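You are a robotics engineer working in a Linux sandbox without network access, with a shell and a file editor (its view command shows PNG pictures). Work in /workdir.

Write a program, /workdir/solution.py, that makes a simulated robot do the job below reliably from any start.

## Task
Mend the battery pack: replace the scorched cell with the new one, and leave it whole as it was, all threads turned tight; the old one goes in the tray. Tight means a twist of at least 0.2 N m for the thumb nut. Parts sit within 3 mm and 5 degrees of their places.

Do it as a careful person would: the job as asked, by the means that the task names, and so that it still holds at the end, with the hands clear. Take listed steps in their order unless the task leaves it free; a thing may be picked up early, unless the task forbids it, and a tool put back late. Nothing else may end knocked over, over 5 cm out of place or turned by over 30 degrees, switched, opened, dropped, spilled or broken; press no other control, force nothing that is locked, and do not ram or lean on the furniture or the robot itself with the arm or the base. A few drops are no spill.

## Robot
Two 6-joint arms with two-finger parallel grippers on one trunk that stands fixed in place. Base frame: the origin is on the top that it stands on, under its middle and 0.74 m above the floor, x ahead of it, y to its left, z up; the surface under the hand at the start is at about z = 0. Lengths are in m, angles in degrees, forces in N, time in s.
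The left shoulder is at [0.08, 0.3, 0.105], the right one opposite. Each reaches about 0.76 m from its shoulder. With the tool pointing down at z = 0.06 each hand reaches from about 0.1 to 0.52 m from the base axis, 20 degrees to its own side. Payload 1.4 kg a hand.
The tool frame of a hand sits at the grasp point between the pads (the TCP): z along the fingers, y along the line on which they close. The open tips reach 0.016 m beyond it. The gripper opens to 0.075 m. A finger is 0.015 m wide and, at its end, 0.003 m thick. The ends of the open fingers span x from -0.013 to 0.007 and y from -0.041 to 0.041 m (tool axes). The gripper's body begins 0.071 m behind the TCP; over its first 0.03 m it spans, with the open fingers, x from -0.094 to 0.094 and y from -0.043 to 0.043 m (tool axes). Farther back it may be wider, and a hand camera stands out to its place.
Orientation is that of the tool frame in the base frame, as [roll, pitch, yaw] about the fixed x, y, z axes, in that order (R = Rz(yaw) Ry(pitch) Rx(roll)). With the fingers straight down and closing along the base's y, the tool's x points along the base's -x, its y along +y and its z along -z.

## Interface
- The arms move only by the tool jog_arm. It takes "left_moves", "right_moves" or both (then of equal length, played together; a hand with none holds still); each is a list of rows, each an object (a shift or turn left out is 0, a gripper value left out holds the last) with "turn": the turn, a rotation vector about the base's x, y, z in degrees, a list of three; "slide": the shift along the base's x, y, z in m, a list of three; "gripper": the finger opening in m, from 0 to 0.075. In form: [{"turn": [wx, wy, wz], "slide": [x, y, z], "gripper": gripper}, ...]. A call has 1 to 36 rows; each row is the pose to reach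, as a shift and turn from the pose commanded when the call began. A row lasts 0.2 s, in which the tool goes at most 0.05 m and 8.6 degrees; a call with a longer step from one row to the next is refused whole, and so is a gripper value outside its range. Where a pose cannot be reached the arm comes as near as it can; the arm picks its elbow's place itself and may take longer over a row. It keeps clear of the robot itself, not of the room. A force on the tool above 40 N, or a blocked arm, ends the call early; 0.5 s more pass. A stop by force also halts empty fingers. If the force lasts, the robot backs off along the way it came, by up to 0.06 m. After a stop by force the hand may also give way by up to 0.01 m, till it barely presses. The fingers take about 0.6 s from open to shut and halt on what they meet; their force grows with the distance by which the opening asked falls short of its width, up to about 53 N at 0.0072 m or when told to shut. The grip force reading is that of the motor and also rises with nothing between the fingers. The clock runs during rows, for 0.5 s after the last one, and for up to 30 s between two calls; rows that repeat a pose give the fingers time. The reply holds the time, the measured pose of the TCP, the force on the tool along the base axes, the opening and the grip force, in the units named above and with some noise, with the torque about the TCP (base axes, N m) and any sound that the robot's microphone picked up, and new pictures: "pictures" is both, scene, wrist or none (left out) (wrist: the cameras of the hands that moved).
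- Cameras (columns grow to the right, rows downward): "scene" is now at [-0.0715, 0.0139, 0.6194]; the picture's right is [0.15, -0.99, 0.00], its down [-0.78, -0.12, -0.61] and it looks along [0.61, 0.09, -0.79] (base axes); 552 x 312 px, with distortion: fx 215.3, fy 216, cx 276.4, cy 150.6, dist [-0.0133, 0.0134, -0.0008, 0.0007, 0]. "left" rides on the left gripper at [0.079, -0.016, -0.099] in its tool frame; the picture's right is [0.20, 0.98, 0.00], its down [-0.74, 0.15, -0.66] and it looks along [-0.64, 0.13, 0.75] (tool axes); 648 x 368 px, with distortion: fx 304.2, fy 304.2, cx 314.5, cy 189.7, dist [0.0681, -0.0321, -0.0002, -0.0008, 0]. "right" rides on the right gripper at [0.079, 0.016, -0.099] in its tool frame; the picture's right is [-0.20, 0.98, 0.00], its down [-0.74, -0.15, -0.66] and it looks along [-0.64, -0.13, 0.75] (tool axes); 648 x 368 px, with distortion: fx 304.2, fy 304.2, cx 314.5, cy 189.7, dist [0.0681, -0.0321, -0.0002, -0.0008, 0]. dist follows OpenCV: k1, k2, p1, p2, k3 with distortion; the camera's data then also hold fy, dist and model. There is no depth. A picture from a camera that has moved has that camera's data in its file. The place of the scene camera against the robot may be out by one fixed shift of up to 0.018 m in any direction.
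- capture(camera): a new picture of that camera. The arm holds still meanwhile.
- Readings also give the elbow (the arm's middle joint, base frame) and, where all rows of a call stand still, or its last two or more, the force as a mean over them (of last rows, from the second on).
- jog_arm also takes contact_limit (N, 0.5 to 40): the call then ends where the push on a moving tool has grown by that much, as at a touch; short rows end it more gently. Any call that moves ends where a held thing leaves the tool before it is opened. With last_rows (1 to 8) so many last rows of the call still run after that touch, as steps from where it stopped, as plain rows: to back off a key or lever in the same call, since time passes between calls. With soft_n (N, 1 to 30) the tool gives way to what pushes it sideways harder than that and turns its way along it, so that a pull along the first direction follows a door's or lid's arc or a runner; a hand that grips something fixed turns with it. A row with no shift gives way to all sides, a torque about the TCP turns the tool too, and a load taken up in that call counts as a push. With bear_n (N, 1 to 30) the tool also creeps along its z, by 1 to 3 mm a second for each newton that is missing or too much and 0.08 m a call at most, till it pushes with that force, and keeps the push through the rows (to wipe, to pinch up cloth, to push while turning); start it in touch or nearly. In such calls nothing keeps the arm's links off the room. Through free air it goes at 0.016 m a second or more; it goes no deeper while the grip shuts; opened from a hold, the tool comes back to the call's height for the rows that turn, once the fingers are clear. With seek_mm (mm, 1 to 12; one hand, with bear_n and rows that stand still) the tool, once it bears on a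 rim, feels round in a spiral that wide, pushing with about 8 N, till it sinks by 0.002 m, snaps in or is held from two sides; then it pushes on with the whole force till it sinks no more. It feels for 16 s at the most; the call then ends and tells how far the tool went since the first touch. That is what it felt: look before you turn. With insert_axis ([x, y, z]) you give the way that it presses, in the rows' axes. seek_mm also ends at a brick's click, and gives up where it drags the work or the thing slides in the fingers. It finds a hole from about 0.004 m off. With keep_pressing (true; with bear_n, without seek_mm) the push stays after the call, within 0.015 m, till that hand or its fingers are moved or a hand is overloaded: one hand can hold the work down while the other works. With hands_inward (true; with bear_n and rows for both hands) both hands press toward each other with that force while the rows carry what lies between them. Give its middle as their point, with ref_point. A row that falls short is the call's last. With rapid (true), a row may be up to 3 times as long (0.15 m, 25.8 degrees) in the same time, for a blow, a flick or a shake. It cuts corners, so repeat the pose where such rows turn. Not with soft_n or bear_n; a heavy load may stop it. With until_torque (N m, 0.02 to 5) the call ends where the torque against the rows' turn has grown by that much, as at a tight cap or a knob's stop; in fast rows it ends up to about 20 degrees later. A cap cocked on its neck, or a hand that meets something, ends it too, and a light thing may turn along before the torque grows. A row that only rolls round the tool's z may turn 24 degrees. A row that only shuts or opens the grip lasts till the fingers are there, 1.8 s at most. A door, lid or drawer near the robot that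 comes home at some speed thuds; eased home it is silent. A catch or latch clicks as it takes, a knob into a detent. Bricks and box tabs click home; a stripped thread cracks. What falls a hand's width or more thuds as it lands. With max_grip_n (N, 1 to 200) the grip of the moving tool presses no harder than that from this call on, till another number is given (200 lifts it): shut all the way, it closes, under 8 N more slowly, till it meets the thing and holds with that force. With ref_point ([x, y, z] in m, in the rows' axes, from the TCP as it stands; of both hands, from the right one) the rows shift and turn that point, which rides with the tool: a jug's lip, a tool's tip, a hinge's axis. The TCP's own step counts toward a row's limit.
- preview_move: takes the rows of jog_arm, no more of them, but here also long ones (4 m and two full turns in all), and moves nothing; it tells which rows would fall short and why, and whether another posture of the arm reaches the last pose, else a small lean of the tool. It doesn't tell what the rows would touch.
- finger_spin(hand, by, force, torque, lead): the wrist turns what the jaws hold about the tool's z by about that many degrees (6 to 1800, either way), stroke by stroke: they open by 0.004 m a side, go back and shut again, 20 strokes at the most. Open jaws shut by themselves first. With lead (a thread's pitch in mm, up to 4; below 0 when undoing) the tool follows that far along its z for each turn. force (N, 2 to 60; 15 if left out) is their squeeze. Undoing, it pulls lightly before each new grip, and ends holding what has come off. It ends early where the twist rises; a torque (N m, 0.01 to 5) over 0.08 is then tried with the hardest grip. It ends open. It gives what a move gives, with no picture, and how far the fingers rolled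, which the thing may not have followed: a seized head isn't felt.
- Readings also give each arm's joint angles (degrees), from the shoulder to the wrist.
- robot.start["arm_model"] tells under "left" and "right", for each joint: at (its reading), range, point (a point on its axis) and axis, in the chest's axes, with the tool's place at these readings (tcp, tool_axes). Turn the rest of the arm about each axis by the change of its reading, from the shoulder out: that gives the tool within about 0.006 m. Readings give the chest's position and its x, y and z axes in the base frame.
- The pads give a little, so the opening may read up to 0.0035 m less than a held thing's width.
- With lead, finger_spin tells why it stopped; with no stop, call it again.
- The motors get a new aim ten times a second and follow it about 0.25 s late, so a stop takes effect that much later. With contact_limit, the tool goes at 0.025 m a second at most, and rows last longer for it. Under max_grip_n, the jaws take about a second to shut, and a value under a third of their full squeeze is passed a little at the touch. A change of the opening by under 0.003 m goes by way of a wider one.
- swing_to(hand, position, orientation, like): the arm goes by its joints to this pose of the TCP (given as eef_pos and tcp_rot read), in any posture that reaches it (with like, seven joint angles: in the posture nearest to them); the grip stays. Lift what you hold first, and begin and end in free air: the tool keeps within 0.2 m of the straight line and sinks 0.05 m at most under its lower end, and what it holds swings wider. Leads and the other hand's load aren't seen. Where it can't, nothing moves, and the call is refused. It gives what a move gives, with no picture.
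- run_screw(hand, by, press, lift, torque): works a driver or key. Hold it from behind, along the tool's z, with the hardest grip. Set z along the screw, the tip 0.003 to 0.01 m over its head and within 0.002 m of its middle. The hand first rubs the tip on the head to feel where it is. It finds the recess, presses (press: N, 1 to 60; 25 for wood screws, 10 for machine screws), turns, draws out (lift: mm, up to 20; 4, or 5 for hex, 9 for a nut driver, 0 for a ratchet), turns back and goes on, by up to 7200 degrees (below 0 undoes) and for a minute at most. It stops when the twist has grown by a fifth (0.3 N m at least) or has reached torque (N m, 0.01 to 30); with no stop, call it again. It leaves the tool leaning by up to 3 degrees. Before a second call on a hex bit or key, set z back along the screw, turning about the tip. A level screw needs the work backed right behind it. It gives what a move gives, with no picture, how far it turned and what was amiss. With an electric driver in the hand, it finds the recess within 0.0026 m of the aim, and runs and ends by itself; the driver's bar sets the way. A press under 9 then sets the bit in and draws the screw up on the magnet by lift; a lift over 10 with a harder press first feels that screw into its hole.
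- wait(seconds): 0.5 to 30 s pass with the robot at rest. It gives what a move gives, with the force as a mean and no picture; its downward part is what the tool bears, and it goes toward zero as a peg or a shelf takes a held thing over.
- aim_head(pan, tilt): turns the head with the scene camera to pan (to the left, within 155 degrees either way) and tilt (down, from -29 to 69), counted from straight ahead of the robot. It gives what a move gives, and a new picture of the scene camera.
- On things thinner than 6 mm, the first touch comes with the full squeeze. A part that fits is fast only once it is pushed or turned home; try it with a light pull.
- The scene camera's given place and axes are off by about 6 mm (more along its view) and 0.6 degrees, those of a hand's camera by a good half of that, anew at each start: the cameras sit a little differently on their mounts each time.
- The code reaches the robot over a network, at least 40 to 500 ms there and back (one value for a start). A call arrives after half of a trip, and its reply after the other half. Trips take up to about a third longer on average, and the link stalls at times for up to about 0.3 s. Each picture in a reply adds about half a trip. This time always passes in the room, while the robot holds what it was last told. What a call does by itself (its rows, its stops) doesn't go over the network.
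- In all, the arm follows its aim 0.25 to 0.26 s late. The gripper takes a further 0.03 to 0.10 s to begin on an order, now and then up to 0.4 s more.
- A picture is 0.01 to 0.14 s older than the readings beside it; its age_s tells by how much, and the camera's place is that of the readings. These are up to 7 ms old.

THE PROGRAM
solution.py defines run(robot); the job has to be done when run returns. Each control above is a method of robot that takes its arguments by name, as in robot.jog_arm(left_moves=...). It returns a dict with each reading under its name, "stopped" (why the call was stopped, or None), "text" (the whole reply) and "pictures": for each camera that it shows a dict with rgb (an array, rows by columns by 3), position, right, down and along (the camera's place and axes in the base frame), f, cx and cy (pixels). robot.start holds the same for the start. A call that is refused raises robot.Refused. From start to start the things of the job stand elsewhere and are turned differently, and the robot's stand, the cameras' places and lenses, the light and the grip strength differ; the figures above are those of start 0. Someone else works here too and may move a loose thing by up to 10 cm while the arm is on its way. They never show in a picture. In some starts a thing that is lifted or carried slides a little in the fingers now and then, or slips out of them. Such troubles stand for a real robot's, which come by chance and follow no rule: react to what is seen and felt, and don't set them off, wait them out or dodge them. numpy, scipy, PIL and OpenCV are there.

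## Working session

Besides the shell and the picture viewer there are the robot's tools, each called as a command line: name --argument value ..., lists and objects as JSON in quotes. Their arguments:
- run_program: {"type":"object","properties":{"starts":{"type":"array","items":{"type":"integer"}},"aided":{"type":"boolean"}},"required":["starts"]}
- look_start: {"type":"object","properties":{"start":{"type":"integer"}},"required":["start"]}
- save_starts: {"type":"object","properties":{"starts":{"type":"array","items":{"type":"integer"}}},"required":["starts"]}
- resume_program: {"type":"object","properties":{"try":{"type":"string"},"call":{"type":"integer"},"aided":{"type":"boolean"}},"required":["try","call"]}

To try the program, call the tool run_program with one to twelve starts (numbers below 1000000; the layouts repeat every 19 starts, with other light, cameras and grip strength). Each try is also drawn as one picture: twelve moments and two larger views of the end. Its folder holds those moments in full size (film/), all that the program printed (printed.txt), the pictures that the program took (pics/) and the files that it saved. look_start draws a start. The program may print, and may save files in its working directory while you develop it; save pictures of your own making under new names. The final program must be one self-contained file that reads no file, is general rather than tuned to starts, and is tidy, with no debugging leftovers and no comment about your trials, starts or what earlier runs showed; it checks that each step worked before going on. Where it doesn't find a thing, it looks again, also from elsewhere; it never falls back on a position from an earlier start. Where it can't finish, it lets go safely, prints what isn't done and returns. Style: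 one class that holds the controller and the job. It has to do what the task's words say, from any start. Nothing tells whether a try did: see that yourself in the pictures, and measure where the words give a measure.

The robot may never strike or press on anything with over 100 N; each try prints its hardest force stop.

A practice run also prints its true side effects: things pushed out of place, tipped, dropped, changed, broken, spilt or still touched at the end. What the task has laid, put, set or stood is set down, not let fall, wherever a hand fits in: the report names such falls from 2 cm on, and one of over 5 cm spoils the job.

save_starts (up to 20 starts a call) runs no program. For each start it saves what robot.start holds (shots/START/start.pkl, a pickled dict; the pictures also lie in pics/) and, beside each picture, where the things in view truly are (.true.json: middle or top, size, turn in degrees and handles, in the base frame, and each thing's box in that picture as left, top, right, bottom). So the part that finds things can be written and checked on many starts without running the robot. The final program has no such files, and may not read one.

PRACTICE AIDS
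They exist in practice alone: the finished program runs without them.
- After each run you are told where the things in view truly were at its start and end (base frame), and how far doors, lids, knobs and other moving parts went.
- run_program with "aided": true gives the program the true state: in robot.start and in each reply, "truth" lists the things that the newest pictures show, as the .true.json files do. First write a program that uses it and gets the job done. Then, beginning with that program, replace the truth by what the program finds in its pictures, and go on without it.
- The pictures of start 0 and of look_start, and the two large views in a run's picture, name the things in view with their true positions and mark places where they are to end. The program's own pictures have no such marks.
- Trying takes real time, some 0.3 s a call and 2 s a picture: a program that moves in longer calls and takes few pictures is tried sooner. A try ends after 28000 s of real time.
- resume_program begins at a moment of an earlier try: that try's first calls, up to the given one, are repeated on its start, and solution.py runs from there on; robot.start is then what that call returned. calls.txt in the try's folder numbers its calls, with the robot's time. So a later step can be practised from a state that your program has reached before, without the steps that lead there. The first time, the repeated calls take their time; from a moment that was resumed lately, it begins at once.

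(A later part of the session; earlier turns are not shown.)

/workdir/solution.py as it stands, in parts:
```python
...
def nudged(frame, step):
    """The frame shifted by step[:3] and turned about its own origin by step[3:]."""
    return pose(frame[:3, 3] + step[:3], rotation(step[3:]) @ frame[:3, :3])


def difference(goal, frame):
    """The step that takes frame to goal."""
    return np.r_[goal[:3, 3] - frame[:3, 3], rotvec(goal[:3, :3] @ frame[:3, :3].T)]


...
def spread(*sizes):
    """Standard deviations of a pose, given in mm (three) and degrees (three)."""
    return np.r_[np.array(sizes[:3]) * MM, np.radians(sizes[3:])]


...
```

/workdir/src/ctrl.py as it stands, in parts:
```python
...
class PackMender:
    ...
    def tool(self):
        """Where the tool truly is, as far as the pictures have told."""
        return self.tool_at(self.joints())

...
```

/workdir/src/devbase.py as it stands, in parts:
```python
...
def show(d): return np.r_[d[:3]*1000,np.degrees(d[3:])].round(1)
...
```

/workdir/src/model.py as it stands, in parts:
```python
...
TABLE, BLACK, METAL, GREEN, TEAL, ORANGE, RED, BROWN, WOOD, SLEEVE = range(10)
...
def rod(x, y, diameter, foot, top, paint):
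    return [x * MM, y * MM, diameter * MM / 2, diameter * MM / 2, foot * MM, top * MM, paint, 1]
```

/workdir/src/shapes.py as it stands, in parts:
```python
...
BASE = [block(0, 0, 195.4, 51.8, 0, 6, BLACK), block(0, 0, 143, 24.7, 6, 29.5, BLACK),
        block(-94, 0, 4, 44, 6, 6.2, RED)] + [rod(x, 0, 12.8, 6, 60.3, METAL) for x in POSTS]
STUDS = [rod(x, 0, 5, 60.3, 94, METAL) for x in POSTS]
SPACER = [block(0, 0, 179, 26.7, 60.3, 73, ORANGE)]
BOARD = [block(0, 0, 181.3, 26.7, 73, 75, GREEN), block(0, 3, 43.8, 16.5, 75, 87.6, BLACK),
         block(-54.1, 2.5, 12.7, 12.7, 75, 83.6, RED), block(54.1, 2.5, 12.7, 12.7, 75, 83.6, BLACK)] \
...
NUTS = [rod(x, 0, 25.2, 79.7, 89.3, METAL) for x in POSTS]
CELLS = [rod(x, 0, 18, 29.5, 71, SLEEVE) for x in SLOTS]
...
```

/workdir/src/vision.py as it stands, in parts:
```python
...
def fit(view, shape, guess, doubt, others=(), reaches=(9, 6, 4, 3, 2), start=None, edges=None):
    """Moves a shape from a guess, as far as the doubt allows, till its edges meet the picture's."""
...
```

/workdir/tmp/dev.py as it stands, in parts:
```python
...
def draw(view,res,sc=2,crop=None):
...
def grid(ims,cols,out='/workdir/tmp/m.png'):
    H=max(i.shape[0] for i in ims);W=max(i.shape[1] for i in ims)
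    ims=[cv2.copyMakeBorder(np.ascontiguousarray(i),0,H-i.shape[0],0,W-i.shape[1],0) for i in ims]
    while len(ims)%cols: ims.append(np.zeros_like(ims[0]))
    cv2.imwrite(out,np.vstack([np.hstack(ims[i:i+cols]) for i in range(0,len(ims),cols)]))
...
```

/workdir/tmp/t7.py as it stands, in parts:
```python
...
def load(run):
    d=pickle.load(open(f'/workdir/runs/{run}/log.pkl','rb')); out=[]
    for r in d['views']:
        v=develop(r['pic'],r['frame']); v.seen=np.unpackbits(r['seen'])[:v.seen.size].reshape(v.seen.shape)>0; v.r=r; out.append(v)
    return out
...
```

run_program --starts '[16,10]' --aided true

```text
start 16: the program ran to its end; ended at 227 s after 48 calls; force stops 0; side effects: none; picture: runs/009_start16/film.png
truly, at the start (base frame, m): pack base middle [0.293, -0.233, 0.047], turned -94.0 degrees; cell middle [0.297, -0.176, 0.038], turned -94.0 degrees; cell middle [0.295, -0.199, 0.038], turned -94.0 degrees; cell middle [0.294, -0.222, 0.038], turned -94.0 degrees; cell middle [0.427, -0.178, 0.033], turned 152.0 degrees; cell middle [0.291, -0.268, 0.038], turned -94.0 degrees; cell middle [0.289, -0.291, 0.038], turned -94.0 degrees; cell spacer middle [0.293, -0.233, 0.067], turned -94.0 degrees; contact board middle [0.293, -0.233, 0.081], turned -94.0 degrees; thumb nut middle [0.299, -0.151, 0.083], turned -94.0 degrees; thumb nut middle [0.288, -0.315, 0.083], turned -94.0 degrees; scorched cell middle [0.292, -0.245, 0.038], turned -94.0 degrees; pack scrap top [0.339, 0.057, 0.004], turned -45.0 degrees; tray middle [0.339, 0.057, 0.018], turned -45.0 degrees; cell holder middle [0.205, 0.007, 0.012], turned -45.0 degrees; leaflet middle [0.703, -0.17, 0.133], turned -53.0 degrees
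truly, at the end (base frame, m): pack base middle [0.294, -0.233, 0.047], turned -93.0 degrees; cell middle [0.297, -0.175, 0.039], turned -92.0 degrees; cell middle [0.296, -0.198, 0.039], turned -92.0 degrees; cell middle [0.295, -0.221, 0.039], turned -93.0 degrees; cell middle [0.427, -0.178, 0.033], turned 152.0 degrees; cell middle [0.292, -0.267, 0.039], turned -92.0 degrees; cell middle [0.291, -0.29, 0.038], turned -90.0 degrees; cell spacer middle [0.294, -0.233, 0.068], turned -93.0 degrees; contact board middle [0.294, -0.233, 0.081], turned -93.0 degrees; thumb nut middle [0.298, -0.151, 0.089], turned -136.0 degrees; thumb nut middle [0.29, -0.315, 0.083], turned -93.0 degrees; scorched cell middle [0.293, -0.244, 0.039], turned -92.0 degrees; pack scrap top [0.339, 0.057, 0.004], turned -45.0 degrees; tray middle [0.339, 0.057, 0.018], turned -45.0 degrees; cell holder middle [0.205, 0.007, 0.012], turned -45.0 degrees; leaflet middle [0.703, -0.17, 0.133], turned -53.0 degrees
#39 t=188 cycle 14 real 25 miss [ 0.2 -0.3 -0.   0.1 -0.2  0.2] tool [ 299.3 -151.5  108.4] F [0.2, 0.1, -0.1] [0.02, -0.01, 0.01] gap 0.0241 10.1
#40 spot 7 0.77 359 [-0.1 -0.  -0.2  0.1 -0.   0.1] off [ 0.   -0.53  0.03  2.99 -0.75 -2.62] sh [12.81  4.33 -6.26] play [ 0.12  0.03 -0.01  0.06 -0.27  0.03] pack [ 294.35 -233.94] -93.4
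   rise 9.9 [([0.293, -0.233, 0.047], -92.0, 0), ([0.297, -0.151, 0.089], -145.0, 1), ([0.29, -0.315, 0.083], -92.0, 0)]
#41 t=200 cycle 15 real 22 miss [-0.1  0.2 -0.4 -0.1  0.1 -0.1] tool [ 299.3 -152.3  109.5] F [2.2, 1.8, 1.1] [-0.02, 0.02, 0.0] gap 0.0235 10.7
#42 spot 0 0.81 363 [ 0.4  0.   0.3  0.1  0.1 -0.2] off [ 0.   -0.54  0.03  3.01 -0.77 -2.66] sh [12.88  4.42 -6.33] play [ 0.15  0.    0.09 -0.03 -0.32  0.01] pack [ 294.94 -234.1 ] -93.5
   rise 10.6 [([0.294, -0.233, 0.047], -92.0, 0), ([0.297, -0.151, 0.09], 83.0, 4), ([0.29, -0.315, 0.083], -92.0, 0)]
#43 t=210 cycle 16 real 16 miss [-0.4 -0.7  0.2  0.  -0.   0. ] tool [ 300.4 -151.5  109.5] F [0.6, -0.3, -1.0] [0.01, -0.01, -0.07] gap 0.0235 10.9
#44 spot 7 0.79 358 [ 0.4  0.  -0.1 -0.  -0.  -0.2] off [ 0.   -0.55  0.03  3.01 -0.79 -2.67] sh [12.91  4.47 -6.34] play [ 0.08  0.01  0.05  0.04 -0.25 -0.05] pack [ 295.17 -234.1 ] -93.8
   rise 11.2 [([0.294, -0.233, 0.047], -93.0, 0), ([0.298, -0.151, 0.089], -38.0, 0), ([0.29, -0.315, 0.083], -93.0, 0)]
#45 t=222 cycle 17 real 37 miss [0.5 0.8 0.7 0.1 0.1 0. ] tool [ 300.1 -153.   109.7] F [0.2, 0.4, -0.4] [0.04, 0.0, 0.0] gap 0.0235 10.2
#46 spot 7 0.78 358 [-0.1 -0.3 -0.  -0.   0.   0.2] off [ 0.   -0.55  0.03  3.02 -0.8  -2.69] sh [12.93  4.52 -6.35] play [ 0.05  0.02  0.02  0.01 -0.2   0.03] pack [ 295.27 -234.23] -93.7
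   rise 11.9 [([0.294, -0.233, 0.047], -93.0, 0), ([0.298, -0.151, 0.089], -158.0, 2), ([0.29, -0.315, 0.083], -92.0, 0)]
   !! 47 stopped in row 6 (right hand): the held thing left the tool; the commanded pose is now the measured one ['stopped in row 6 (right hand): the held thing left the tool; the commanded pose is now the measured one']
#47 t=226 cycle 18 real 15 miss [ -1.5  -1.9  -0.8   0.   -0.2 -67.5] tool [ 302.  -150.5  111.8] F [4.7, 2.9, 2.3] [-0.02, 0.0, 0.03] gap 0.0225 0.0
#48 spot 0 0.91 842 [-0.2 -0.1  0.4  0.1  0.  -0.3] off [ 0.   -0.45  0.02  2.94 -0.81 -2.59] sh [12.52  4.48 -6.04] play [ 0.12  0.07  0.06 -0.06 -0.28 -0.03] pack [ 295.23 -234.32] -93.9
   rise 12.5 [([0.294, -0.233, 0.047], -93.0, 0), ([0.298, -0.151, 0.089], -136.0, 0), ([0.29, -0.315, 0.083], -93.0, 0)]

start 10: the program ran to its end; ended at 251 s after 61 calls; force stops 0; side effects: none; picture: runs/009_start10/film.png
truly, at the start (base frame, m): pack base middle [0.3, -0.205, 0.047], turned -38.0 degrees; cell middle [0.424, -0.147, 0.033], turned 142.0 degrees; cell spacer middle [0.3, -0.205, 0.067], turned -38.0 degrees; contact board middle [0.3, -0.205, 0.081], turned -38.0 degrees; thumb nut middle [0.236, -0.154, 0.083], turned -38.0 degrees; thumb nut middle [0.364, -0.256, 0.083], turned -38.0 degrees; pack scrap top [0.396, -0.014, 0.004], turned -59.0 degrees; tray middle [0.396, -0.014, 0.018], turned -59.0 degrees; cell holder middle [0.17, 0.042, 0.012], turned -45.0 degrees; leaflet middle [0.669, -0.017, 0.133], turned -48.0 degrees
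truly, at the end (base frame, m): pack base middle [0.299, -0.201, 0.047], turned -38.0 degrees; cell middle [0.253, -0.166, 0.039], turned -37.0 degrees; cell middle [0.271, -0.18, 0.039], turned -37.0 degrees; cell middle [0.289, -0.194, 0.039], turned -37.0 degrees; cell middle [0.424, -0.147, 0.033], turned 142.0 degrees; cell middle [0.326, -0.222, 0.039], turned -38.0 degrees; cell middle [0.344, -0.236, 0.038], turned -35.0 degrees; cell spacer middle [0.299, -0.201, 0.068], turned -38.0 degrees; contact board middle [0.299, -0.201, 0.081], turned -38.0 degrees; thumb nut middle [0.233, -0.151, 0.089], turned 116.0 degrees; thumb nut middle [0.363, -0.251, 0.083], turned -38.0 degrees; scorched cell middle [0.307, -0.208, 0.039], turned -38.0 degrees; pack scrap top [0.396, -0.014, 0.004], turned -59.0 degrees; cell holder middle [0.17, 0.042, 0.012], turned -45.0 degrees; tray middle [0.396, -0.014, 0.018], turned -59.0 degrees; leaflet middle [0.669, -0.017, 0.133], turned -48.0 degrees
12 real 27 miss [-0.4 -0.3 -1.6  0.  -0.1  0.4] tool [ 237.3 -153.5  108.7] F [-0.8, -0.3, 0.5] [-0.04, -0.03, -0.02] gap 0.0241 10.5
#49 spot 7 0.78 622 [ 0.6  0.5  0.3  0.3 -0.1 -0.3] off [ 0.   -0.2   0.21  4.81 -0.71  1.13] sh [20.97  1.44 -5.17] play [ 0.    0.03  0.08 -0.12 -0.34 -0.02] pack [ 302.26 -203.2 ] -37.2
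   rise 8.6 [([0.299, -0.202, 0.047], -38.0, 0), ([0.234, -0.151, 0.089], -139.0, 0), ([0.364, -0.252, 0.083], -38.0, 0)]
#51 t=209 cycle 13 real 27 miss [ 0.1  0.6  1.3  0.1 -0.   0. ] tool [ 236.9 -154.2  106.4] F [-1.8, -1.2, -0.7] [-0.02, -0.04, -0.03] gap 0.0237 13.9
#52 spot 7 0.76 610 [ 0.2 -0.1  0.2  0.  -0.   0. ] off [ 0.   -0.21  0.21  4.82 -0.73  1.13] sh [21.03  1.49 -5.23] play [-0.01  0.05  0.06 -0.07 -0.26 -0.  ] pack [ 302.13 -203.21] -37.2
   rise 9.2 [([0.299, -0.202, 0.047], -38.0, 0), ([0.234, -0.151, 0.089], 119.0, 0), ([0.363, -0.252, 0.083], -38.0, 0)]
#54 t=223 cycle 14 real 26 miss [ 0.4 -0.1 -0.9 -0.   0.  -0.4] tool [ 236.5 -153.5  109.3] F [-0.7, -0.4, -0.2] [0.02, 0.01, 0.03] gap 0.0234 11.2
#55 spot 7 0.79 623 [-0.4  0.8  0.  -0.1  0.1  0.1] off [ 0.   -0.23  0.21  4.83 -0.75  1.12] sh [21.09  1.55 -5.32] play [-0.16 -0.    0.09 -0.12 -0.22  0.01] pack [ 302.15 -202.7 ] -37.2
   rise 9.9 [([0.299, -0.201, 0.047], -38.0, 0), ([0.234, -0.151, 0.089], -4.0, 0), ([0.363, -0.252, 0.083], -38.0, 0)]
#57 t=237 cycle 15 real 40 miss [-0.7  0.3  0.6  0.2 -0.1  0.3] tool [ 237.6 -153.4  108.4] F [0.3, 1.2, 0.0] [-0.05, 0.0, 0.0] gap 0.0235 11.3
#58 spot 7 0.76 616 [ 0.6 -0.1  0.3  0.2 -0.  -0.3] off [ 0.   -0.23  0.21  4.84 -0.76  1.13] sh [21.14  1.6  -5.37] play [ 0.01  0.05  0.09 -0.03 -0.27 -0.02] pack [ 302.18 -202.69] -37.3
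   rise 10.6 [([0.299, -0.201, 0.047], -38.0, 0), ([0.234, -0.151, 0.089], -124.0, 0), ([0.363, -0.252, 0.083], -38.0, 0)]
   !! 60 stopped in row 2 (right hand): the held thing left the tool; the commanded pose is now the measured one ['stopped in row 2 (right hand): the held thing left the tool; the commanded pose is now the measured one']
#60 t=251 cycle 16 real 26 miss [-0.4 -0.9 -1.1 -0.4  0.4  0.1] tool [ 237.3 -152.2  110.8] F [-0.6, -0.3, -0.4] [-0.02, 0.01, -0.05] gap 0.0225 0.0
#61 spot 7 0.79 619 [-0.7  0.4 -0.  -0.   0.   0.2] off [ 0.   -0.25  0.21  4.85 -0.78  1.11] sh [21.2   1.65 -5.41] play [-0.11  0.05  0.06 -0.06 -0.22  0.  ] pack [ 301.92 -202.46] -37.2
   rise 11.2 [([0.299, -0.201, 0.047], -38.0, 0), ([0.233, -0.151, 0.089], 116.0, 0), ([0.363, -0.251, 0.083], -38.0, 0)]
```

```bash
cd /workdir && for r in 16 10; do grep -E "cycle|rise" runs/009_start$r/printed.txt | cut -c1-170; done; ls runs/009_start16/pics/*right.png | tail -12
```

```text
#11 t=31 cycle 0 real 26 miss [-0.6 -0.1  0.3 -0.3 -0.  -0.3] tool [ 301.4 -151.5   98.8] F [0.3, 0.0, 0.1] [-0.02, 0.01, 0.01] gap 0.0238 10.2
   rise 0.7 [([0.293, -0.233, 0.047], -94.0, 0), ([0.298, -0.151, 0.084], 140.0, 0), ([0.288, -0.315, 0.083], -94.0, 0)]
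#13 t=42 cycle 1 real 39 miss [-0.4 -0.2  0.5  0.1  0.   0.2] tool [ 301.  -151.3   99.3] F [0.3, -1.3, -0.4] [-0.02, -0.01, 0.01] gap 0.0239 13.6
   rise 1.3 [([0.293, -0.233, 0.047], -94.0, 0), ([0.299, -0.151, 0.084], 16.0, 0), ([0.288, -0.314, 0.083], -94.0, 0)]
#15 t=53 cycle 2 real 27 miss [-0.1  0.3 -0.2 -0.1  0.1  0. ] tool [ 300.6 -151.7  100.6] F [1.2, 0.2, -0.8] [0.0, 0.02, 0.04] gap 0.0241 13.8
   rise 2.0 [([0.293, -0.233, 0.047], -94.0, 0), ([0.298, -0.151, 0.085], -106.0, 0), ([0.288, -0.314, 0.083], -94.0, 0)]
#17 t=64 cycle 3 real 26 miss [ 0.7  0.4  0.7  0.  -0.2  0. ] tool [ 299.9 -151.8  100.5] F [0.5, -0.6, 1.1] [0.04, -0.02, 0.05] gap 0.0244 11.0
   rise 2.6 [([0.293, -0.232, 0.047], -93.0, 0), ([0.298, -0.151, 0.086], 131.0, 0), ([0.288, -0.314, 0.083], -93.0, 0)]
#19 t=75 cycle 4 real 24 miss [-0.3 -0.1 -0.7  0.  -0.1 -0. ] tool [ 300.6 -151.1  102.5] F [1.3, 1.3, 1.1] [-0.05, -0.04, 0.01] gap 0.0245 10.2
   rise 3.3 [([0.293, -0.232, 0.047], -93.0, 0), ([0.297, -0.15, 0.086], 8.0, 0), ([0.288, -0.314, 0.083], -93.0, 0)]
#21 t=86 cycle 5 real 20 miss [ 0.7 -0.3  0.2 -0.1  0.2 -0. ] tool [ 299.6 -150.9  102.3] F [1.1, 1.1, 0.8] [-0.02, 0.03, 0.01] gap 0.0244 9.4
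   rise 4.0 [([0.293, -0.232, 0.047], -93.0, 0), ([0.297, -0.15, 0.087], -116.0, 0), ([0.288, -0.314, 0.083], -93.0, 0)]
#23 t=98 cycle 6 real 24 miss [-0.9  0.1 -0.3  0.2 -0.  -0.1] tool [ 300.6 -151.5  103.4] F [1.6, 0.4, 0.7] [0.0, -0.03, 0.0] gap 0.0242 9.1
   rise 4.6 [([0.293, -0.232, 0.047], -93.0, 0), ([0.298, -0.151, 0.088], 120.0, 0), ([0.289, -0.314, 0.083], -93.0, 0)]
#25 t=109 cycle 7 real 22 miss [ 0.4  0.7 -0.1  0.  -0.1  0.2] tool [ 299.9 -151.9  103.9] F [-0.5, -1.1, 0.1] [-0.01, 0.01, 0.04] gap 0.0238 10.2
   rise 5.3 [([0.293, -0.232, 0.047], -93.0, 0), ([0.297, -0.151, 0.088], -9.0, 0), ([0.289, -0.314, 0.083], -93.0, 0)]
#27 t=120 cycle 8 real 18 miss [ 1.1  0.2 -0.1  0.  -0.1  0.1] tool [ 298.9 -151.4  104.5] F [-4.7, -1.8, -0.7] [0.06, -0.03, 0.09] gap 0.0236 19.2
   rise 5.9 [([0.292, -0.232, 0.047], -93.0, 0), ([0.296, -0.15, 0.089], -132.0, 0), ([0.289, -0.314, 0.083], -92.0, 0)]
#29 t=132 cycle 9 real 18 miss [-1.4  0.   0.1 -0.   0.  -0.1] tool [ 300.7 -151.   105. ] F [0.9, 0.7, 0.2] [-0.02, -0.01, 0.03] gap 0.0239 13.9
   rise 6.6 [([0.293, -0.232, 0.047], -93.0, 0), ([0.297, -0.15, 0.089], 107.0, 0), ([0.289, -0.314, 0.083], -93.0, 0)]
#31 t=143 cycle 10 real 19 miss [ 0.9 -0.1 -1.  -0.2  0.1  0.1] tool [ 298.8 -151.   106.8] F [-1.5, -1.2, 0.4] [-0.05, -0.04, -0.04] gap 0.0239 12.8
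   rise 7.3 [([0.292, -0.232, 0.047], -92.0, 0), ([0.296, -0.15, 0.089], -16.0, 0), ([0.289, -0.314, 0.083], -92.0, 0)]
#33 t=154 cycle 11 real 23 miss [-0.6 -0.  -0.2  0.2 -0.2 -0.2] tool [ 300.8 -149.9  106.7] F [1.1, 0.4, -0.6] [-0.01, -0.02, -0.07] gap 0.0241 13.1
   rise 7.9 [([0.293, -0.232, 0.047], -93.0, 0), ([0.297, -0.15, 0.089], -137.0, 0), ([0.29, -0.314, 0.083], -92.0, 0)]
#35 t=166 cycle 12 real 23 miss [-0.2 -1.7  1.6 -0.2  0.2  0.1] tool [ 299.6 -149.1  105.5] F [1.4, 0.6, 1.4] [-0.03, -0.01, 0.02] gap 0.0243 10.3
   rise 8.6 [([0.293, -0.232, 0.047], -92.0, 0), ([0.297, -0.15, 0.089], 100.0, 1), ([0.29, -0.314, 0.083], -92.0, 0)]
#37 t=177 cycle 13 real 22 miss [-0.   1.3 -0.3  0.1 -0.  -0. ] tool [ 299.4 -152.6  108. ] F [0.0, 0.7, -0.1] [-0.05, 0.0, -0.01] gap 0.0241 9.5
   rise 9.2 [([0.293, -0.233, 0.047], -92.0, 0), ([0.297, -0.15, 0.089], -23.0, 1), ([0.29, -0.314, 0.083], -92.0, 0)]
#39 t=188 cycle 14 real 25 miss [ 0.2 -0.3 -0.   0.1 -0.2  0.2] tool [ 299.3 -151.5  108.4] F [0.2, 0.1, -0.1] [0.02, -0.01, 0.01] gap 0.0241 10.1
   rise 9.9 [([0.293, -0.233, 0.047], -92.0, 0), ([0.297, -0.151, 0.089], -145.0, 1), ([0.29, -0.315, 0.083], -92.0, 0)]
#41 t=200 cycle 15 real 22 miss [-0.1  0.2 -0.4 -0.1  0.1 -0.1] tool [ 299.3 -152.3  109.5] F [2.2, 1.8, 1.1] [-0.02, 0.02, 0.0] gap 0.0235 10.7
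   rise 10.6 [([0.294, -0.233, 0.047], -92.0, 0), ([0.297, -0.151, 0.09], 83.0, 4), ([0.29, -0.315, 0.083], -92.0, 0)]
#43 t=210 cycle 16 real 16 miss [-0.4 -0.7  0.2  0.  -0.   0. ] tool [ 300.4 -151.5  109.5] F [0.6, -0.3, -1.0] [0.01, -0.01, -0.07] gap 0.0235 10.9
   rise 11.2 [([0.294, -0.233, 0.047], -93.0, 0), ([0.298, -0.151, 0.089], -38.0, 0), ([0.29, -0.315, 0.083], -93.0, 0)]
#45 t=222 cycle 17 real 37 miss [0.5 0.8 0.7 0.1 0.1 0. ] tool [ 300.1 -153.   109.7] F [0.2, 0.4, -0.4] [0.04, 0.0, 0.0] gap 0.0235 10.2
   rise 11.9 [([0.294, -0.233, 0.047], -93.0, 0), ([0.298, -0.151, 0.089], -158.0, 2), ([0.29, -0.315, 0.083], -92.0, 0)]
#47 t=226 cycle 18 real 15 miss [ -1.5  -1.9  -0.8   0.   -0.2 -67.5] tool [ 302.  -150.5  111.8] F [4.7, 2.9, 2.3] [-0.02, 0.0, 0.03] gap 0.0225 0.0
   rise 12.5 [([0.294, -0.233, 0.047], -93.0, 0), ([0.298, -0.151, 0.089], -136.0, 0), ([0.29, -0.315, 0.083], -93.0, 0)]
#12 t=32 cycle 0 real 22 miss [ 0.7  1.9  0.5  0.2 -0.3  0.1] tool [ 236.  -156.8   98.7] F [0.5, -0.9, 0.2] [-0.01, 0.05, 0.05] gap 0.0238 11.1
   rise 0.7 [([0.3, -0.205, 0.047], -38.0, 0), ([0.235, -0.155, 0.084], -156.0, 0), ([0.364, -0.255, 0.083], -38.0, 0)]
#15 t=44 cycle 1 real 28 miss [ 1.  -0.4 -0.  -0.1 -0.1  0. ] tool [ 234.8 -155.5   99.8] F [-0.1, -0.9, -0.3] [0.03, 0.01, 0.03] gap 0.0237 20.6
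   rise 1.3 [([0.299, -0.204, 0.047], -37.0, 0), ([0.233, -0.154, 0.085], 86.0, 0), ([0.364, -0.254, 0.083], -37.0, 0)]
#18 t=58 cycle 2 real 35 miss [-0.8 -1.7 -0.1 -0.3 -0.1 -0. ] tool [ 236.  -154.3  100.6] F [-1.1, -0.7, 0.6] [0.07, 0.03, -0.03] gap 0.0238 11.7
   rise 2.0 [([0.299, -0.204, 0.047], -38.0, 0), ([0.234, -0.154, 0.085], -33.0, 0), ([0.364, -0.254, 0.083], -38.0, 0)]
#21 t=72 cycle 3 real 37 miss [ 0.   0.4 -0.4  0.   0.2  0.1] tool [ 235.3 -156.1  101.6] F [-0.6, -1.0, 0.3] [0.08, 0.0, -0.01] gap 0.0239 10.9
   rise 2.6 [([0.299, -0.204, 0.047], -38.0, 0), ([0.234, -0.154, 0.086], -152.0, 0), ([0.364, -0.254, 0.083], -38.0, 0)]
#24 t=86 cycle 4 real 28 miss [-0.5 -0.3  0.3 -0.1  0.1  0. ] tool [ 235.9 -155.3  101.5] F [-1.0, -0.6, 1.2] [0.03, -0.02, 0.03] gap 0.0239 11.4
   rise 3.3 [([0.299, -0.204, 0.047], -38.0, 0), ([0.234, -0.154, 0.087], 89.0, 0), ([0.364, -0.254, 0.083], -38.0, 0)]
#27 t=100 cycle 5 real 24 miss [ 0.2  0.6  0.2 -0.   0.1 -0.1] tool [ 235.3 -156.2  102.3] F [-1.4, -1.2, 0.0] [0.01, -0.01, 0.0] gap 0.0235 11.1
   rise 4.0 [([0.299, -0.204, 0.047], -37.0, 0), ([0.234, -0.154, 0.087], -31.0, 0), ([0.364, -0.254, 0.083], -37.0, 0)]
#30 t=114 cycle 6 real 29 miss [-0.6  0.1  0.3  0.  -0.2  0.3] tool [ 235.9 -155.3  102.9] F [0.0, -0.4, -0.9] [0.0, 0.0, -0.01] gap 0.0236 10.9
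   rise 4.6 [([0.299, -0.204, 0.047], -37.0, 0), ([0.234, -0.154, 0.088], -151.0, 0), ([0.364, -0.254, 0.083], -37.0, 0)]
#33 t=128 cycle 7 real 25 miss [ 0.5 -0.7 -0.9 -0.1  0.1 -0.3] tool [ 234.7 -154.6  104.7] F [0.8, -0.8, 0.2] [0.04, 0.04, 0.01] gap 0.0236 11.5
   rise 5.3 [([0.298, -0.204, 0.047], -37.0, 0), ([0.233, -0.154, 0.089], 89.0, 0), ([0.364, -0.253, 0.083], -37.0, 0)]
#36 t=141 cycle 8 real 25 miss [-0.7  0.6  0.5 -0.  -0.   0.3] tool [ 235.6 -156.3  103.9] F [-1.6, -0.2, -0.3] [0.01, 0.0, 0.01] gap 0.024 11.5
   rise 5.9 [([0.298, -0.204, 0.047], -37.0, 0), ([0.233, -0.154, 0.089], -32.0, 0), ([0.364, -0.253, 0.083], -37.0, 0)]
#39 t=155 cycle 9 real 23 miss [-0.  -0.2 -0.1 -0.   0.  -0.2] tool [ 235.4 -155.7  105.2] F [-1.0, -0.6, 0.6] [0.03, -0.04, -0.01] gap 0.024 14.9
   rise 6.6 [([0.298, -0.203, 0.047], -37.0, 0), ([0.233, -0.153, 0.089], -149.0, 0), ([0.364, -0.253, 0.083], -37.0, 0)]
#42 t=168 cycle 10 real 28 miss [ 0.4 -0.1 -0.3  0.   0.   0.1] tool [ 235.3 -155.3  106.1] F [-0.8, -0.7, 0.1] [-0.01, -0.01, 0.01] gap 0.0241 14.4
   rise 7.3 [([0.298, -0.203, 0.047], -37.0, 0), ([0.233, -0.153, 0.089], 94.0, 0), ([0.364, -0.253, 0.083], -37.0, 0)]
#45 t=182 cycle 11 real 25 miss [-0.4 -0.1  0.5 -0.   0.1 -0.2] tool [ 236.5 -154.7  105.9] F [-1.0, -0.4, 0.1] [0.05, -0.01, 0.03] gap 0.024 12.1
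   rise 7.9 [([0.298, -0.202, 0.047], -38.0, 0), ([0.234, -0.152, 0.089], -22.0, 0), ([0.363, -0.252, 0.083], -38.0, 0)]
#48 t=195 cycle 12 real 27 miss [-0.4 -0.3 -1.6  0.  -0.1  0.4] tool [ 237.3 -153.5  108.7] F [-0.8, -0.3, 0.5] [-0.04, -0.03, -0.02] gap 0.0241 10.5
   rise 8.6 [([0.299, -0.202, 0.047], -38.0, 0), ([0.234, -0.151, 0.089], -139.0, 0), ([0.364, -0.252, 0.083], -38.0, 0)]
#51 t=209 cycle 13 real 27 miss [ 0.1  0.6  1.3  0.1 -0.   0. ] tool [ 236.9 -154.2  106.4] F [-1.8, -1.2, -0.7] [-0.02, -0.04, -0.03] gap 0.0237 13.9
   rise 9.2 [([0.299, -0.202, 0.047], -38.0, 0), ([0.234, -0.151, 0.089], 119.0, 0), ([0.363, -0.252, 0.083], -38.0, 0)]
#54 t=223 cycle 14 real 26 miss [ 0.4 -0.1 -0.9 -0.   0.  -0.4] tool [ 236.5 -153.5  109.3] F [-0.7, -0.4, -0.2] [0.02, 0.01, 0.03] gap 0.0234 11.2
   rise 9.9 [([0.299, -0.201, 0.047], -38.0, 0), ([0.234, -0.151, 0.089], -4.0, 0), ([0.363, -0.252, 0.083], -38.0, 0)]
#57 t=237 cycle 15 real 40 miss [-0.7  0.3  0.6  0.2 -0.1  0.3] tool [ 237.6 -153.4  108.4] F [0.3, 1.2, 0.0] [-0.05, 0.0, 0.0] gap 0.0235 11.3
   rise 10.6 [([0.299, -0.201, 0.047], -38.0, 0), ([0.234, -0.151, 0.089], -124.0, 0), ([0.363, -0.252, 0.083], -38.0, 0)]
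#60 t=251 cycle 16 real 26 miss [-0.4 -0.9 -1.1 -0.4  0.4  0.1] tool [ 237.3 -152.2  110.8] F [-0.6, -0.3, -0.4] [-0.02, 0.01, -0.05] gap 0.0225 0.0
   rise 11.2 [([0.299, -0.201, 0.047], -38.0, 0), ([0.233, -0.151, 0.089], 116.0, 0), ([0.363, -0.251, 0.083], -38.0, 0)]
runs/009_start16/pics/037_right.png
runs/009_start16/pics/040_right.png
runs/009_start16/pics/043_right.png
runs/009_start16/pics/046_right.png
runs/009_start16/pics/049_right.png
runs/009_start16/pics/052_right.png
runs/009_start16/pics/055_right.png
runs/009_start16/pics/058_right.png
runs/009_start16/pics/061_right.png
runs/009_start16/pics/063_right.png
runs/009_start16/pics/066_right.png
runs/009_start16/pics/068_right.png
```

```bash
cd /workdir && python3 - <<'E'
import cv2,glob,numpy as np
ims=[]
for r,idx in (('16',(4,8,12,16,19)),('10',(4,8,12,16,19))):
    fs=sorted(glob.glob(f'runs/009_start{r}/pics/*right.png'))[1:]
    for i in idx:
        im=cv2.imread(fs[i])[::-1,::-1][140:300,250:410]
        ims.append(cv2.resize(im,None,fx=2.4,fy=2.4,interpolation=cv2.INTER_CUBIC))
cv2.imwrite('tmp/m.png',np.vstack([np.hstack(ims[:5]),np.hstack(ims[5:])]))
E
```

```text
(no output)
```

View /workdir/tmp/m.png

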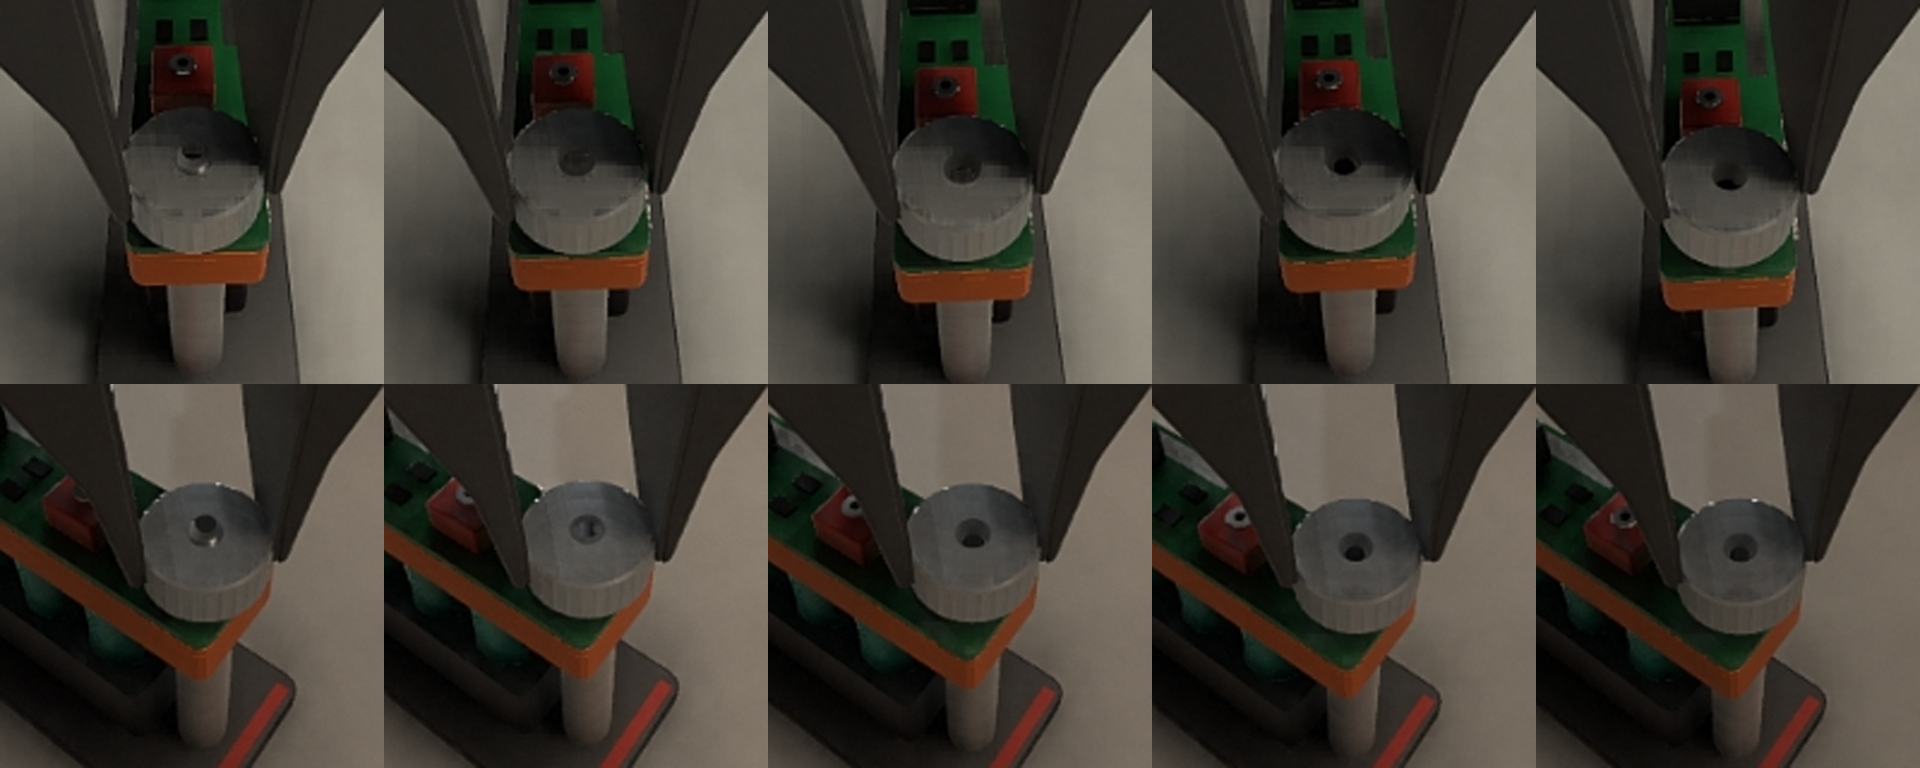

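```bash
cd /workdir
cat > src/geom.py <<'E'
import cv2
import numpy as np
from scipy import ndimage
from scipy.spatial.transform import Rotation
from types import SimpleNamespace as Record

MM, DEG = 0.001, np.pi / 180
X, Y, Z = np.eye(3)


# ---------------------------------------------------------------- rigid motions

def rotation(vector):
    return cv2.Rodrigues(np.asarray(vector, float))[0]


def rotvec(matrix):
    return Rotation.from_matrix(matrix[:3, :3]).as_rotvec()


def pose(place=(0, 0, 0), turn=np.eye(3)):
    """A frame, or a whole array of them."""
    place = np.asarray(place)
    result = np.zeros(np.broadcast_shapes(place.shape[:-1], turn.shape[:-2]) + (4, 4))
    result[..., :3, :3], result[..., :3, 3], result[..., 3, 3] = turn, place, 1
    return result


def shifted(x=0.0, y=0.0, z=0.0):
    return pose(np.stack(np.broadcast_arrays(x, y, z), -1))


def turned(axis, angle):
    cross = np.cross(np.eye(3), axis)
    angle = np.asarray(angle)[..., None, None]
    return pose(turn=np.eye(3) + np.sin(angle) * cross + (1 - np.cos(angle)) * cross @ cross)


def inverse(frame):
    back = np.swapaxes(frame[..., :3, :3], -1, -2)
    return pose(-(back @ frame[..., :3, 3:])[..., 0], back)


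def apply(frame, points):
    return np.asarray(points) @ frame[:3, :3].T + frame[:3, 3]


def nudged(frame, step):
    """The frame shifted by step[:3] and turned about its own origin by step[3:]."""
    return pose(frame[:3, 3] + step[:3], rotation(step[3:]) @ frame[:3, :3])


def raised(frame, height):
    return shifted(z=height) @ frame


def difference(goal, frame):
    """The step that takes frame to goal."""
    return np.r_[goal[:3, 3] - frame[:3, 3], rotvec(goal[:3, :3] @ frame[:3, :3].T)]


def flat(x, y, yaw=0.0, z=0.0):
    return shifted(x, y, z) @ turned(Z, yaw)


def heading(frame):
    return np.arctan2(frame[..., 1, 0], frame[..., 0, 0])


def spread(*sizes):
    """Standard deviations of a pose, given in mm (three) and degrees (three)."""
    return np.array(sizes) * np.repeat([MM, DEG], 3)


def combine(*values):
    """Every combination of these values, as one flat array for each."""
    return [grid.ravel() for grid in np.meshgrid(*values, indexing="ij")]
E
cat > src/kin.py <<'E'


# ---------------------------------------------------------------- the arm's geometry

SHOULDER, UPPER_ARM, FOREARM, WRIST = 0.02, 0.264, np.array([0.245, 0, 0.06]), 0.0706
HAND = np.array([0.044, 0, 0.1697])
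LIMITS = np.radians([[-145, -85, 8, -85.5, -85, -114], [145, 115, 170, 85.5, 85, 114]])
FRICTION = np.radians([0.28, 0.5, 0.65, 0.38, 0.15, 0.3])
PLAY = np.radians([0.5, 0.25, 0.25, 0.3, 0.35, 0.45])


def links(foot, joints):
    """The frames of the six links and of the tool."""
    frames = [pose(foot)]
    for place, axis, angle in zip(
            (0 * X, SHOULDER * X, UPPER_ARM * Z, FOREARM, WRIST * X, 0 * X), (Z, Y, Y, Y, Z, X),
            np.moveaxis(joints - [0, 0, np.pi / 2, 0, 0, 0], -1, 0)):
        frames.append(frames[-1] @ pose(place) @ turned(axis, angle))
    return frames[1:] + [frames[-1] @ turned(Y, np.pi / 2) @ pose(HAND)]


def forward(foot, joints):
    return links(foot, joints)[-1]


def levers(foot, joints, point):
    """How each joint shifts (upper rows) and turns (lower rows) a point that rides with the tool."""
    frames = np.array(links(foot, joints)[:6])
    axes = frames[range(6), :3, [2, 1, 1, 1, 2, 0]]
    return np.vstack([np.cross(axes, point - frames[:, :3, 3]).T, axes.T])


def backward(foot, tool):
    """The joint angles for tool frames; NaN beyond the arm's length."""
    x, y, z = np.moveaxis(tool[..., :3, 3] - tool[..., :3, :3] @ HAND - foot, -1, 0)
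    turn = np.arctan2(y, x)
    rest = turned(Z, -turn) @ tool @ turned(Y, -np.pi / 2)
    pitch = np.arctan2(-rest[..., 2, 0], rest[..., 0, 0])
    out, up = np.hypot(x, y) - SHOULDER - WRIST * np.cos(pitch), z + WRIST * np.sin(pitch)
    lower = np.linalg.norm(FOREARM)
    cosine = (out ** 2 + up ** 2 - UPPER_ARM ** 2 - lower ** 2) / (2 * UPPER_ARM * lower)
    bend = np.arccos(np.where(abs(cosine) < 1, cosine, np.nan))
    shoulder = np.arctan2(out, up) - np.arctan2(lower * np.sin(bend), UPPER_ARM + lower * np.cos(bend))
    elbow = bend + np.arctan2(FOREARM[2], FOREARM[0])
    return np.stack([turn, shoulder, elbow, pitch - shoulder - elbow + np.pi / 2,
                     np.arcsin(rest[..., 1, 0].clip(-1, 1)),
                     np.arctan2(-rest[..., 1, 2], rest[..., 1, 1])], -1)


def slack(joints):
    """How far the joints are from their nearest end, in degrees."""
    return np.nan_to_num(np.minimum(joints - LIMITS[0], LIMITS[1] - joints).min(-1) / DEG, nan=-99)


def downward(yaw, lean=0.0):
    """A tool frame, fingers down, whose camera looks along yaw; lean swings the fingers that way."""
    return turned(Z, yaw) @ turned(Y, np.pi - np.asarray(lean))
E
python3 - <<'E'
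exec(open('/workdir/src/geom.py').read()); exec(open('/workdir/src/kin.py').read())
import pickle,time
d=pickle.load(open('/workdir/runs/009_start16/log.pkl','rb'))
foot=np.array([0.06,-0.3,0.105])
for n,c,k,r in d['log'][1:8]:
    T=pose(r['right_eef_pos'],Rotation.from_euler('xyz',r['right_tcp_rot'],degrees=True).as_matrix())
    q=backward(foot,T); print(np.degrees(q).round(1),r['right_joint angles'],abs(forward(foot,q)-T).max().round(9))
J=levers(foot,q,T[:3,3]); print(abs(J-np.stack([difference(forward(foot,q+1e-6*e),T)/1e-6 for e in np.eye(6)],1)).max())
t=time.time(); [forward(foot,q) for _ in range(100)]; print((time.time()-t)*10,'ms')
t=time.time(); Q=backward(foot,np.tile(T,(10000,1,1))); F=forward(foot,Q); print(time.time()-t,F.shape)
print(abs(turned(Z,0.3)[:3,:3]-rotation(Z*0.3)).max())
E
```

```text
[ 16.1   3.1 100.6  76.5   0.2  -0. ] [16.1, 3.1, 0.0, 100.6, 76.5, 89.8, 0.0] 0.0
[ 16.1   3.1 100.6  76.5   0.2  -0. ] [16.1, 3.1, 0.0, 100.6, 76.5, 89.8, 0.0] 0.0
[ 26.6  -6.  108.5  75.4   0.3 -70. ] [26.6, -6.0, 0.0, 108.6, 75.4, 89.7, -70.0] 0.0
[ 26.6  -6.  108.5  75.4   0.3 -70. ] [26.6, -6.0, 0.0, 108.6, 75.4, 89.7, -70.0] 0.0
[ 23.8  -2.  109.3  71.8  -0.  109.9] [23.7, -2.0, 0.0, 109.3, 71.8, 90.0, 109.8] 0.0
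[ 23.8  -2.  109.3  71.8  -0.  109.9] [23.7, -2.0, 0.0, 109.3, 71.8, 90.0, 109.8] 0.0
[ 23.4  -3.6 112.7  68.2   0.4 110.1] [23.5, -3.6, 0.0, 112.7, 68.1, 89.7, 110.1] 0.0
1.3110080487876985e-07
0.2712583541870117 ms
0.028959989547729492 (10000, 4, 4)
0.0
```

```bash
cd /workdir && cat > tmp/t9.py <<'E'
exec(open('/workdir/tmp/t7.py').read().split("if __name__")[0])
REST=BASE+STUDS+SPACER+BOARD+CELLS
ims=[]
for run in ['009_start16','009_start10','008_start16']:
    V=load(run)[4:]
    for k,v in enumerate(V[:14]):
        rise=min(5.8,0.66*(k+1)) if '009' in run else 0.633*(k//2+1)
        nut=np.array([rod(-82,0,25.2,79.7+rise,89.3+rise,METAL)])
        f=fit(v,np.array(REST+[NUTS[1]]),v.r['pack'],spread(5,5,5,2,2,2),others=[(nut,v.r['pack'])],reaches=(6,4,3,2))
        g=fit(v,nut,f.frame,spread(.3,.3,3,.01,.01,.01),others=[(np.array(REST),f.frame)],reaches=(6,4,3,2))
        h=fit(v,nut,f.frame,spread(3,3,3,.01,.01,.01),others=[(np.array(REST),f.frame)],reaches=(6,4,3,2))
        print(run,k,round(rise,1),round(f.support,2),round(g.support,2),g.count,show(difference(inverse(f.frame)@g.frame,np.eye(4)))[:3],show(difference(inverse(f.frame)@h.frame,np.eye(4)))[:3],'in tool',(apply(v.r['mount']@inverse(v.frame)@f.frame,np.array([-82,0,89.3+rise])*MM)*1000).round(1))
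        if k in(0,5,10,11): ims.append(draw(v,[g],3)[400:900,750:1250])
grid(ims,4)
E
python3 tmp/t9.py
```

```text
009_start16 0 0.7 0.76 0.8 16 [ 0.01  0.13 -0.64] [ 0.    0.32 -0.71] in tool [ 0.3 -0.3  8.5]
009_start16 1 1.3 0.8 0.75 15 [-0.01  0.1  -1.31] [-0.4  0.3 -0.8] in tool [ 0.2 -0.4  8.2]
009_start16 2 2.0 0.79 0.71 12 [-0.03  0.02 -1.4 ] [-0.54  0.11 -0.67] in tool [-0.1 -0.2  9.3]
009_start16 3 2.6 0.81 0.63 12 [-0.02 -0.   -1.34] [-0.29  0.01 -0.91] in tool [ 0.4 -0.1  8.5]
009_start16 4 3.3 0.81 0.79 15 [-0.03  0.01 -1.51] [-0.52  0.09 -0.79] in tool [-0.6 -0.2  9. ]
009_start16 5 4.0 0.81 0.81 17 [-0.03 -0.02 -1.42] [-0.51 -0.01 -0.64] in tool [-0.7 -0.   9. ]
009_start16 6 4.6 0.81 0.86 19 [-0.05 -0.03 -1.5 ] [-0.55 -0.03 -0.68] in tool [-0.1 -0.1  9.3]
009_start16 7 5.3 0.81 0.91 20 [-0.04 -0.04 -1.75] [-0.5  -0.09 -0.96] in tool [ 1. -0.  9.]
009_start16 8 5.8 0.8 0.87 20 [-0.05 -0.04 -1.59] [-0.52 -0.07 -0.8 ] in tool [ 0.5 -0.1  9.7]
009_start16 9 5.8 0.82 0.86 19 [-0.04  0.04 -1.83] [-0.58  0.15 -0.98] in tool [-0.6 -0.2  9.2]
009_start16 10 5.8 0.82 0.83 19 [-0.04  0.02 -1.69] [-0.5   0.05 -0.89] in tool [ 0.1 -0.1 11.8]
009_start16 11 5.8 0.83 0.77 17 [-0.03 -0.1  -1.45] [-0.45 -0.21 -0.72] in tool [-1.4  0.1  9.8]
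009_start16 12 5.8 0.82 0.76 16 [-0.05  0.07 -1.89] [-0.85  0.25 -0.64] in tool [-2.  -0.4 10.2]
009_start16 13 5.8 0.82 0.84 21 [-0.08 -0.09 -1.81] [-0.8  -0.11 -0.6 ] in tool [ 0.5  0.  13.1]
009_start10 0 0.7 0.78 0.9 19 [ 0.03  0.06 -1.57] [-0.14  0.48 -1.04] in tool [ 1.1 -0.3  8.1]
009_start10 1 1.3 0.78 1.0 17 [-0.01  0.03 -1.84] [-0.5   0.41 -1.06] in tool [-0.  -0.   8.2]
009_start10 2 2.0 0.78 0.89 17 [-0.02  0.01 -2.11] [-0.34  0.29 -1.57] in tool [-1.7  0.   9.1]
009_start10 3 2.6 0.8 0.9 18 [-0.06  0.01 -2.04] [-0.71  0.38 -1.16] in tool [0.4 0.1 8.6]
009_start10 4 3.3 0.78 1.0 19 [-0.04  0.02 -2.21] [-0.39  0.37 -1.56] in tool [-0.4  0.   8.4]
009_start10 5 4.0 0.8 0.95 20 [-0.11 -0.02 -1.9 ] [-0.65  0.26 -1.17] in tool [1.  0.1 8.5]
009_start10 6 4.6 0.8 1.0 20 [-0.07 -0.   -2.  ] [-0.6   0.33 -1.24] in tool [-0.1  0.1  8. ]
009_start10 7 5.3 0.81 1.0 20 [-0.08  0.02 -2.28] [-0.59  0.49 -1.36] in tool [-1.1  0.1  9.2]
009_start10 8 5.8 0.81 0.95 20 [-0.04  0.03 -2.11] [-0.66  0.5  -1.14] in tool [ 0.5 -0.   8.4]
009_start10 9 5.8 0.8 1.0 21 [-0.11 -0.05 -2.08] [-0.67  0.02 -1.55] in tool [0.4 0.3 9.6]
009_start10 10 5.8 0.8 0.95 21 [-0.15 -0.07 -1.78] [-0.71 -0.1  -1.42] in tool [ 0.6  0.5 10.7]
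009_start10 11 5.8 0.81 1.0 21 [-0.06  0.01 -1.67] [-0.35  0.19 -1.25] in tool [ 0.8  0.1 10.6]
009_start10 12 5.8 0.8 1.0 23 [-0.21 -0.13 -2.28] [-0.79  0.1  -1.6 ] in tool [ 0.1  0.4 13.1]
009_start10 13 5.8 0.79 1.0 20 [-0.13 -0.04 -2.14] [-0.79  0.33 -1.16] in tool [ 0.5  0.3 11.2]
008_start16 0 0.6 0.87 0.84 56 [-0.19  0.36 -0.87] [ 0.09  0.85 -0.13] in tool [-1.2  1.4 10. ]
008_start16 1 0.6 0.84 0.9 26 [-0.05  0.32 -0.49] [-0.06  0.54 -0.74] in tool [-0.7  1.5 12.8]
008_start16 2 1.3 0.87 0.85 58 [-0.25  0.35 -1.14] [-0.08  0.67 -0.67] in tool [-1.1  2.3  8.5]
008_start16 3 1.3 0.86 0.88 28 [-0.07  0.32 -1.6 ] [-0.36  0.46 -1.28] in tool [-0.2  2.  15.5]
008_start16 4 1.9 0.89 0.88 59 [-0.14  0.17 -0.87] [-0.09  0.29 -0.69] in tool [0.4 0.1 9.8]
008_start16 5 1.9 0.84 0.84 27 [-0.01  0.02 -1.86] [-0.21 -0.02 -1.52] in tool [-1.2  0.4 15.8]
008_start16 6 2.5 0.88 0.88 59 [-0.11  0.15 -0.87] [-0.03  0.32 -0.62] in tool [-0.5  1.  11.6]
008_start16 7 2.5 0.87 0.96 23 [-0.    0.06 -1.73] [-0.08  0.13 -1.71] in tool [-0.5  2.8 10.4]
008_start16 8 3.2 0.89 0.87 59 [-0.15  0.19 -0.96] [-0.08  0.36 -0.71] in tool [0.6 0.1 8.9]
008_start16 9 3.2 0.83 0.87 26 [-0.03  0.02 -1.76] [-0.39 -0.04 -1.19] in tool [ 1.2  0.5 14.4]
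008_start16 10 3.8 0.88 0.89 59 [-0.14  0.16 -1.01] [-0.06  0.33 -0.77] in tool [-0.2  0.6  9.7]
008_start16 11 3.8 0.86 0.86 25 [-0.01  0.03 -1.86] [-0.19 -0.   -1.58] in tool [-0.7  0.5 15.3]
008_start16 12 4.4 0.87 0.94 63 [-0.14  0.2  -0.92] [-0.04  0.36 -0.67] in tool [-0.1  0.1  9.9]
008_start16 13 4.4 0.86 0.94 29 [-0.07  0.13 -1.66] [-0.51  0.1  -0.99] in tool [-0.4  0.5 12.5]
```

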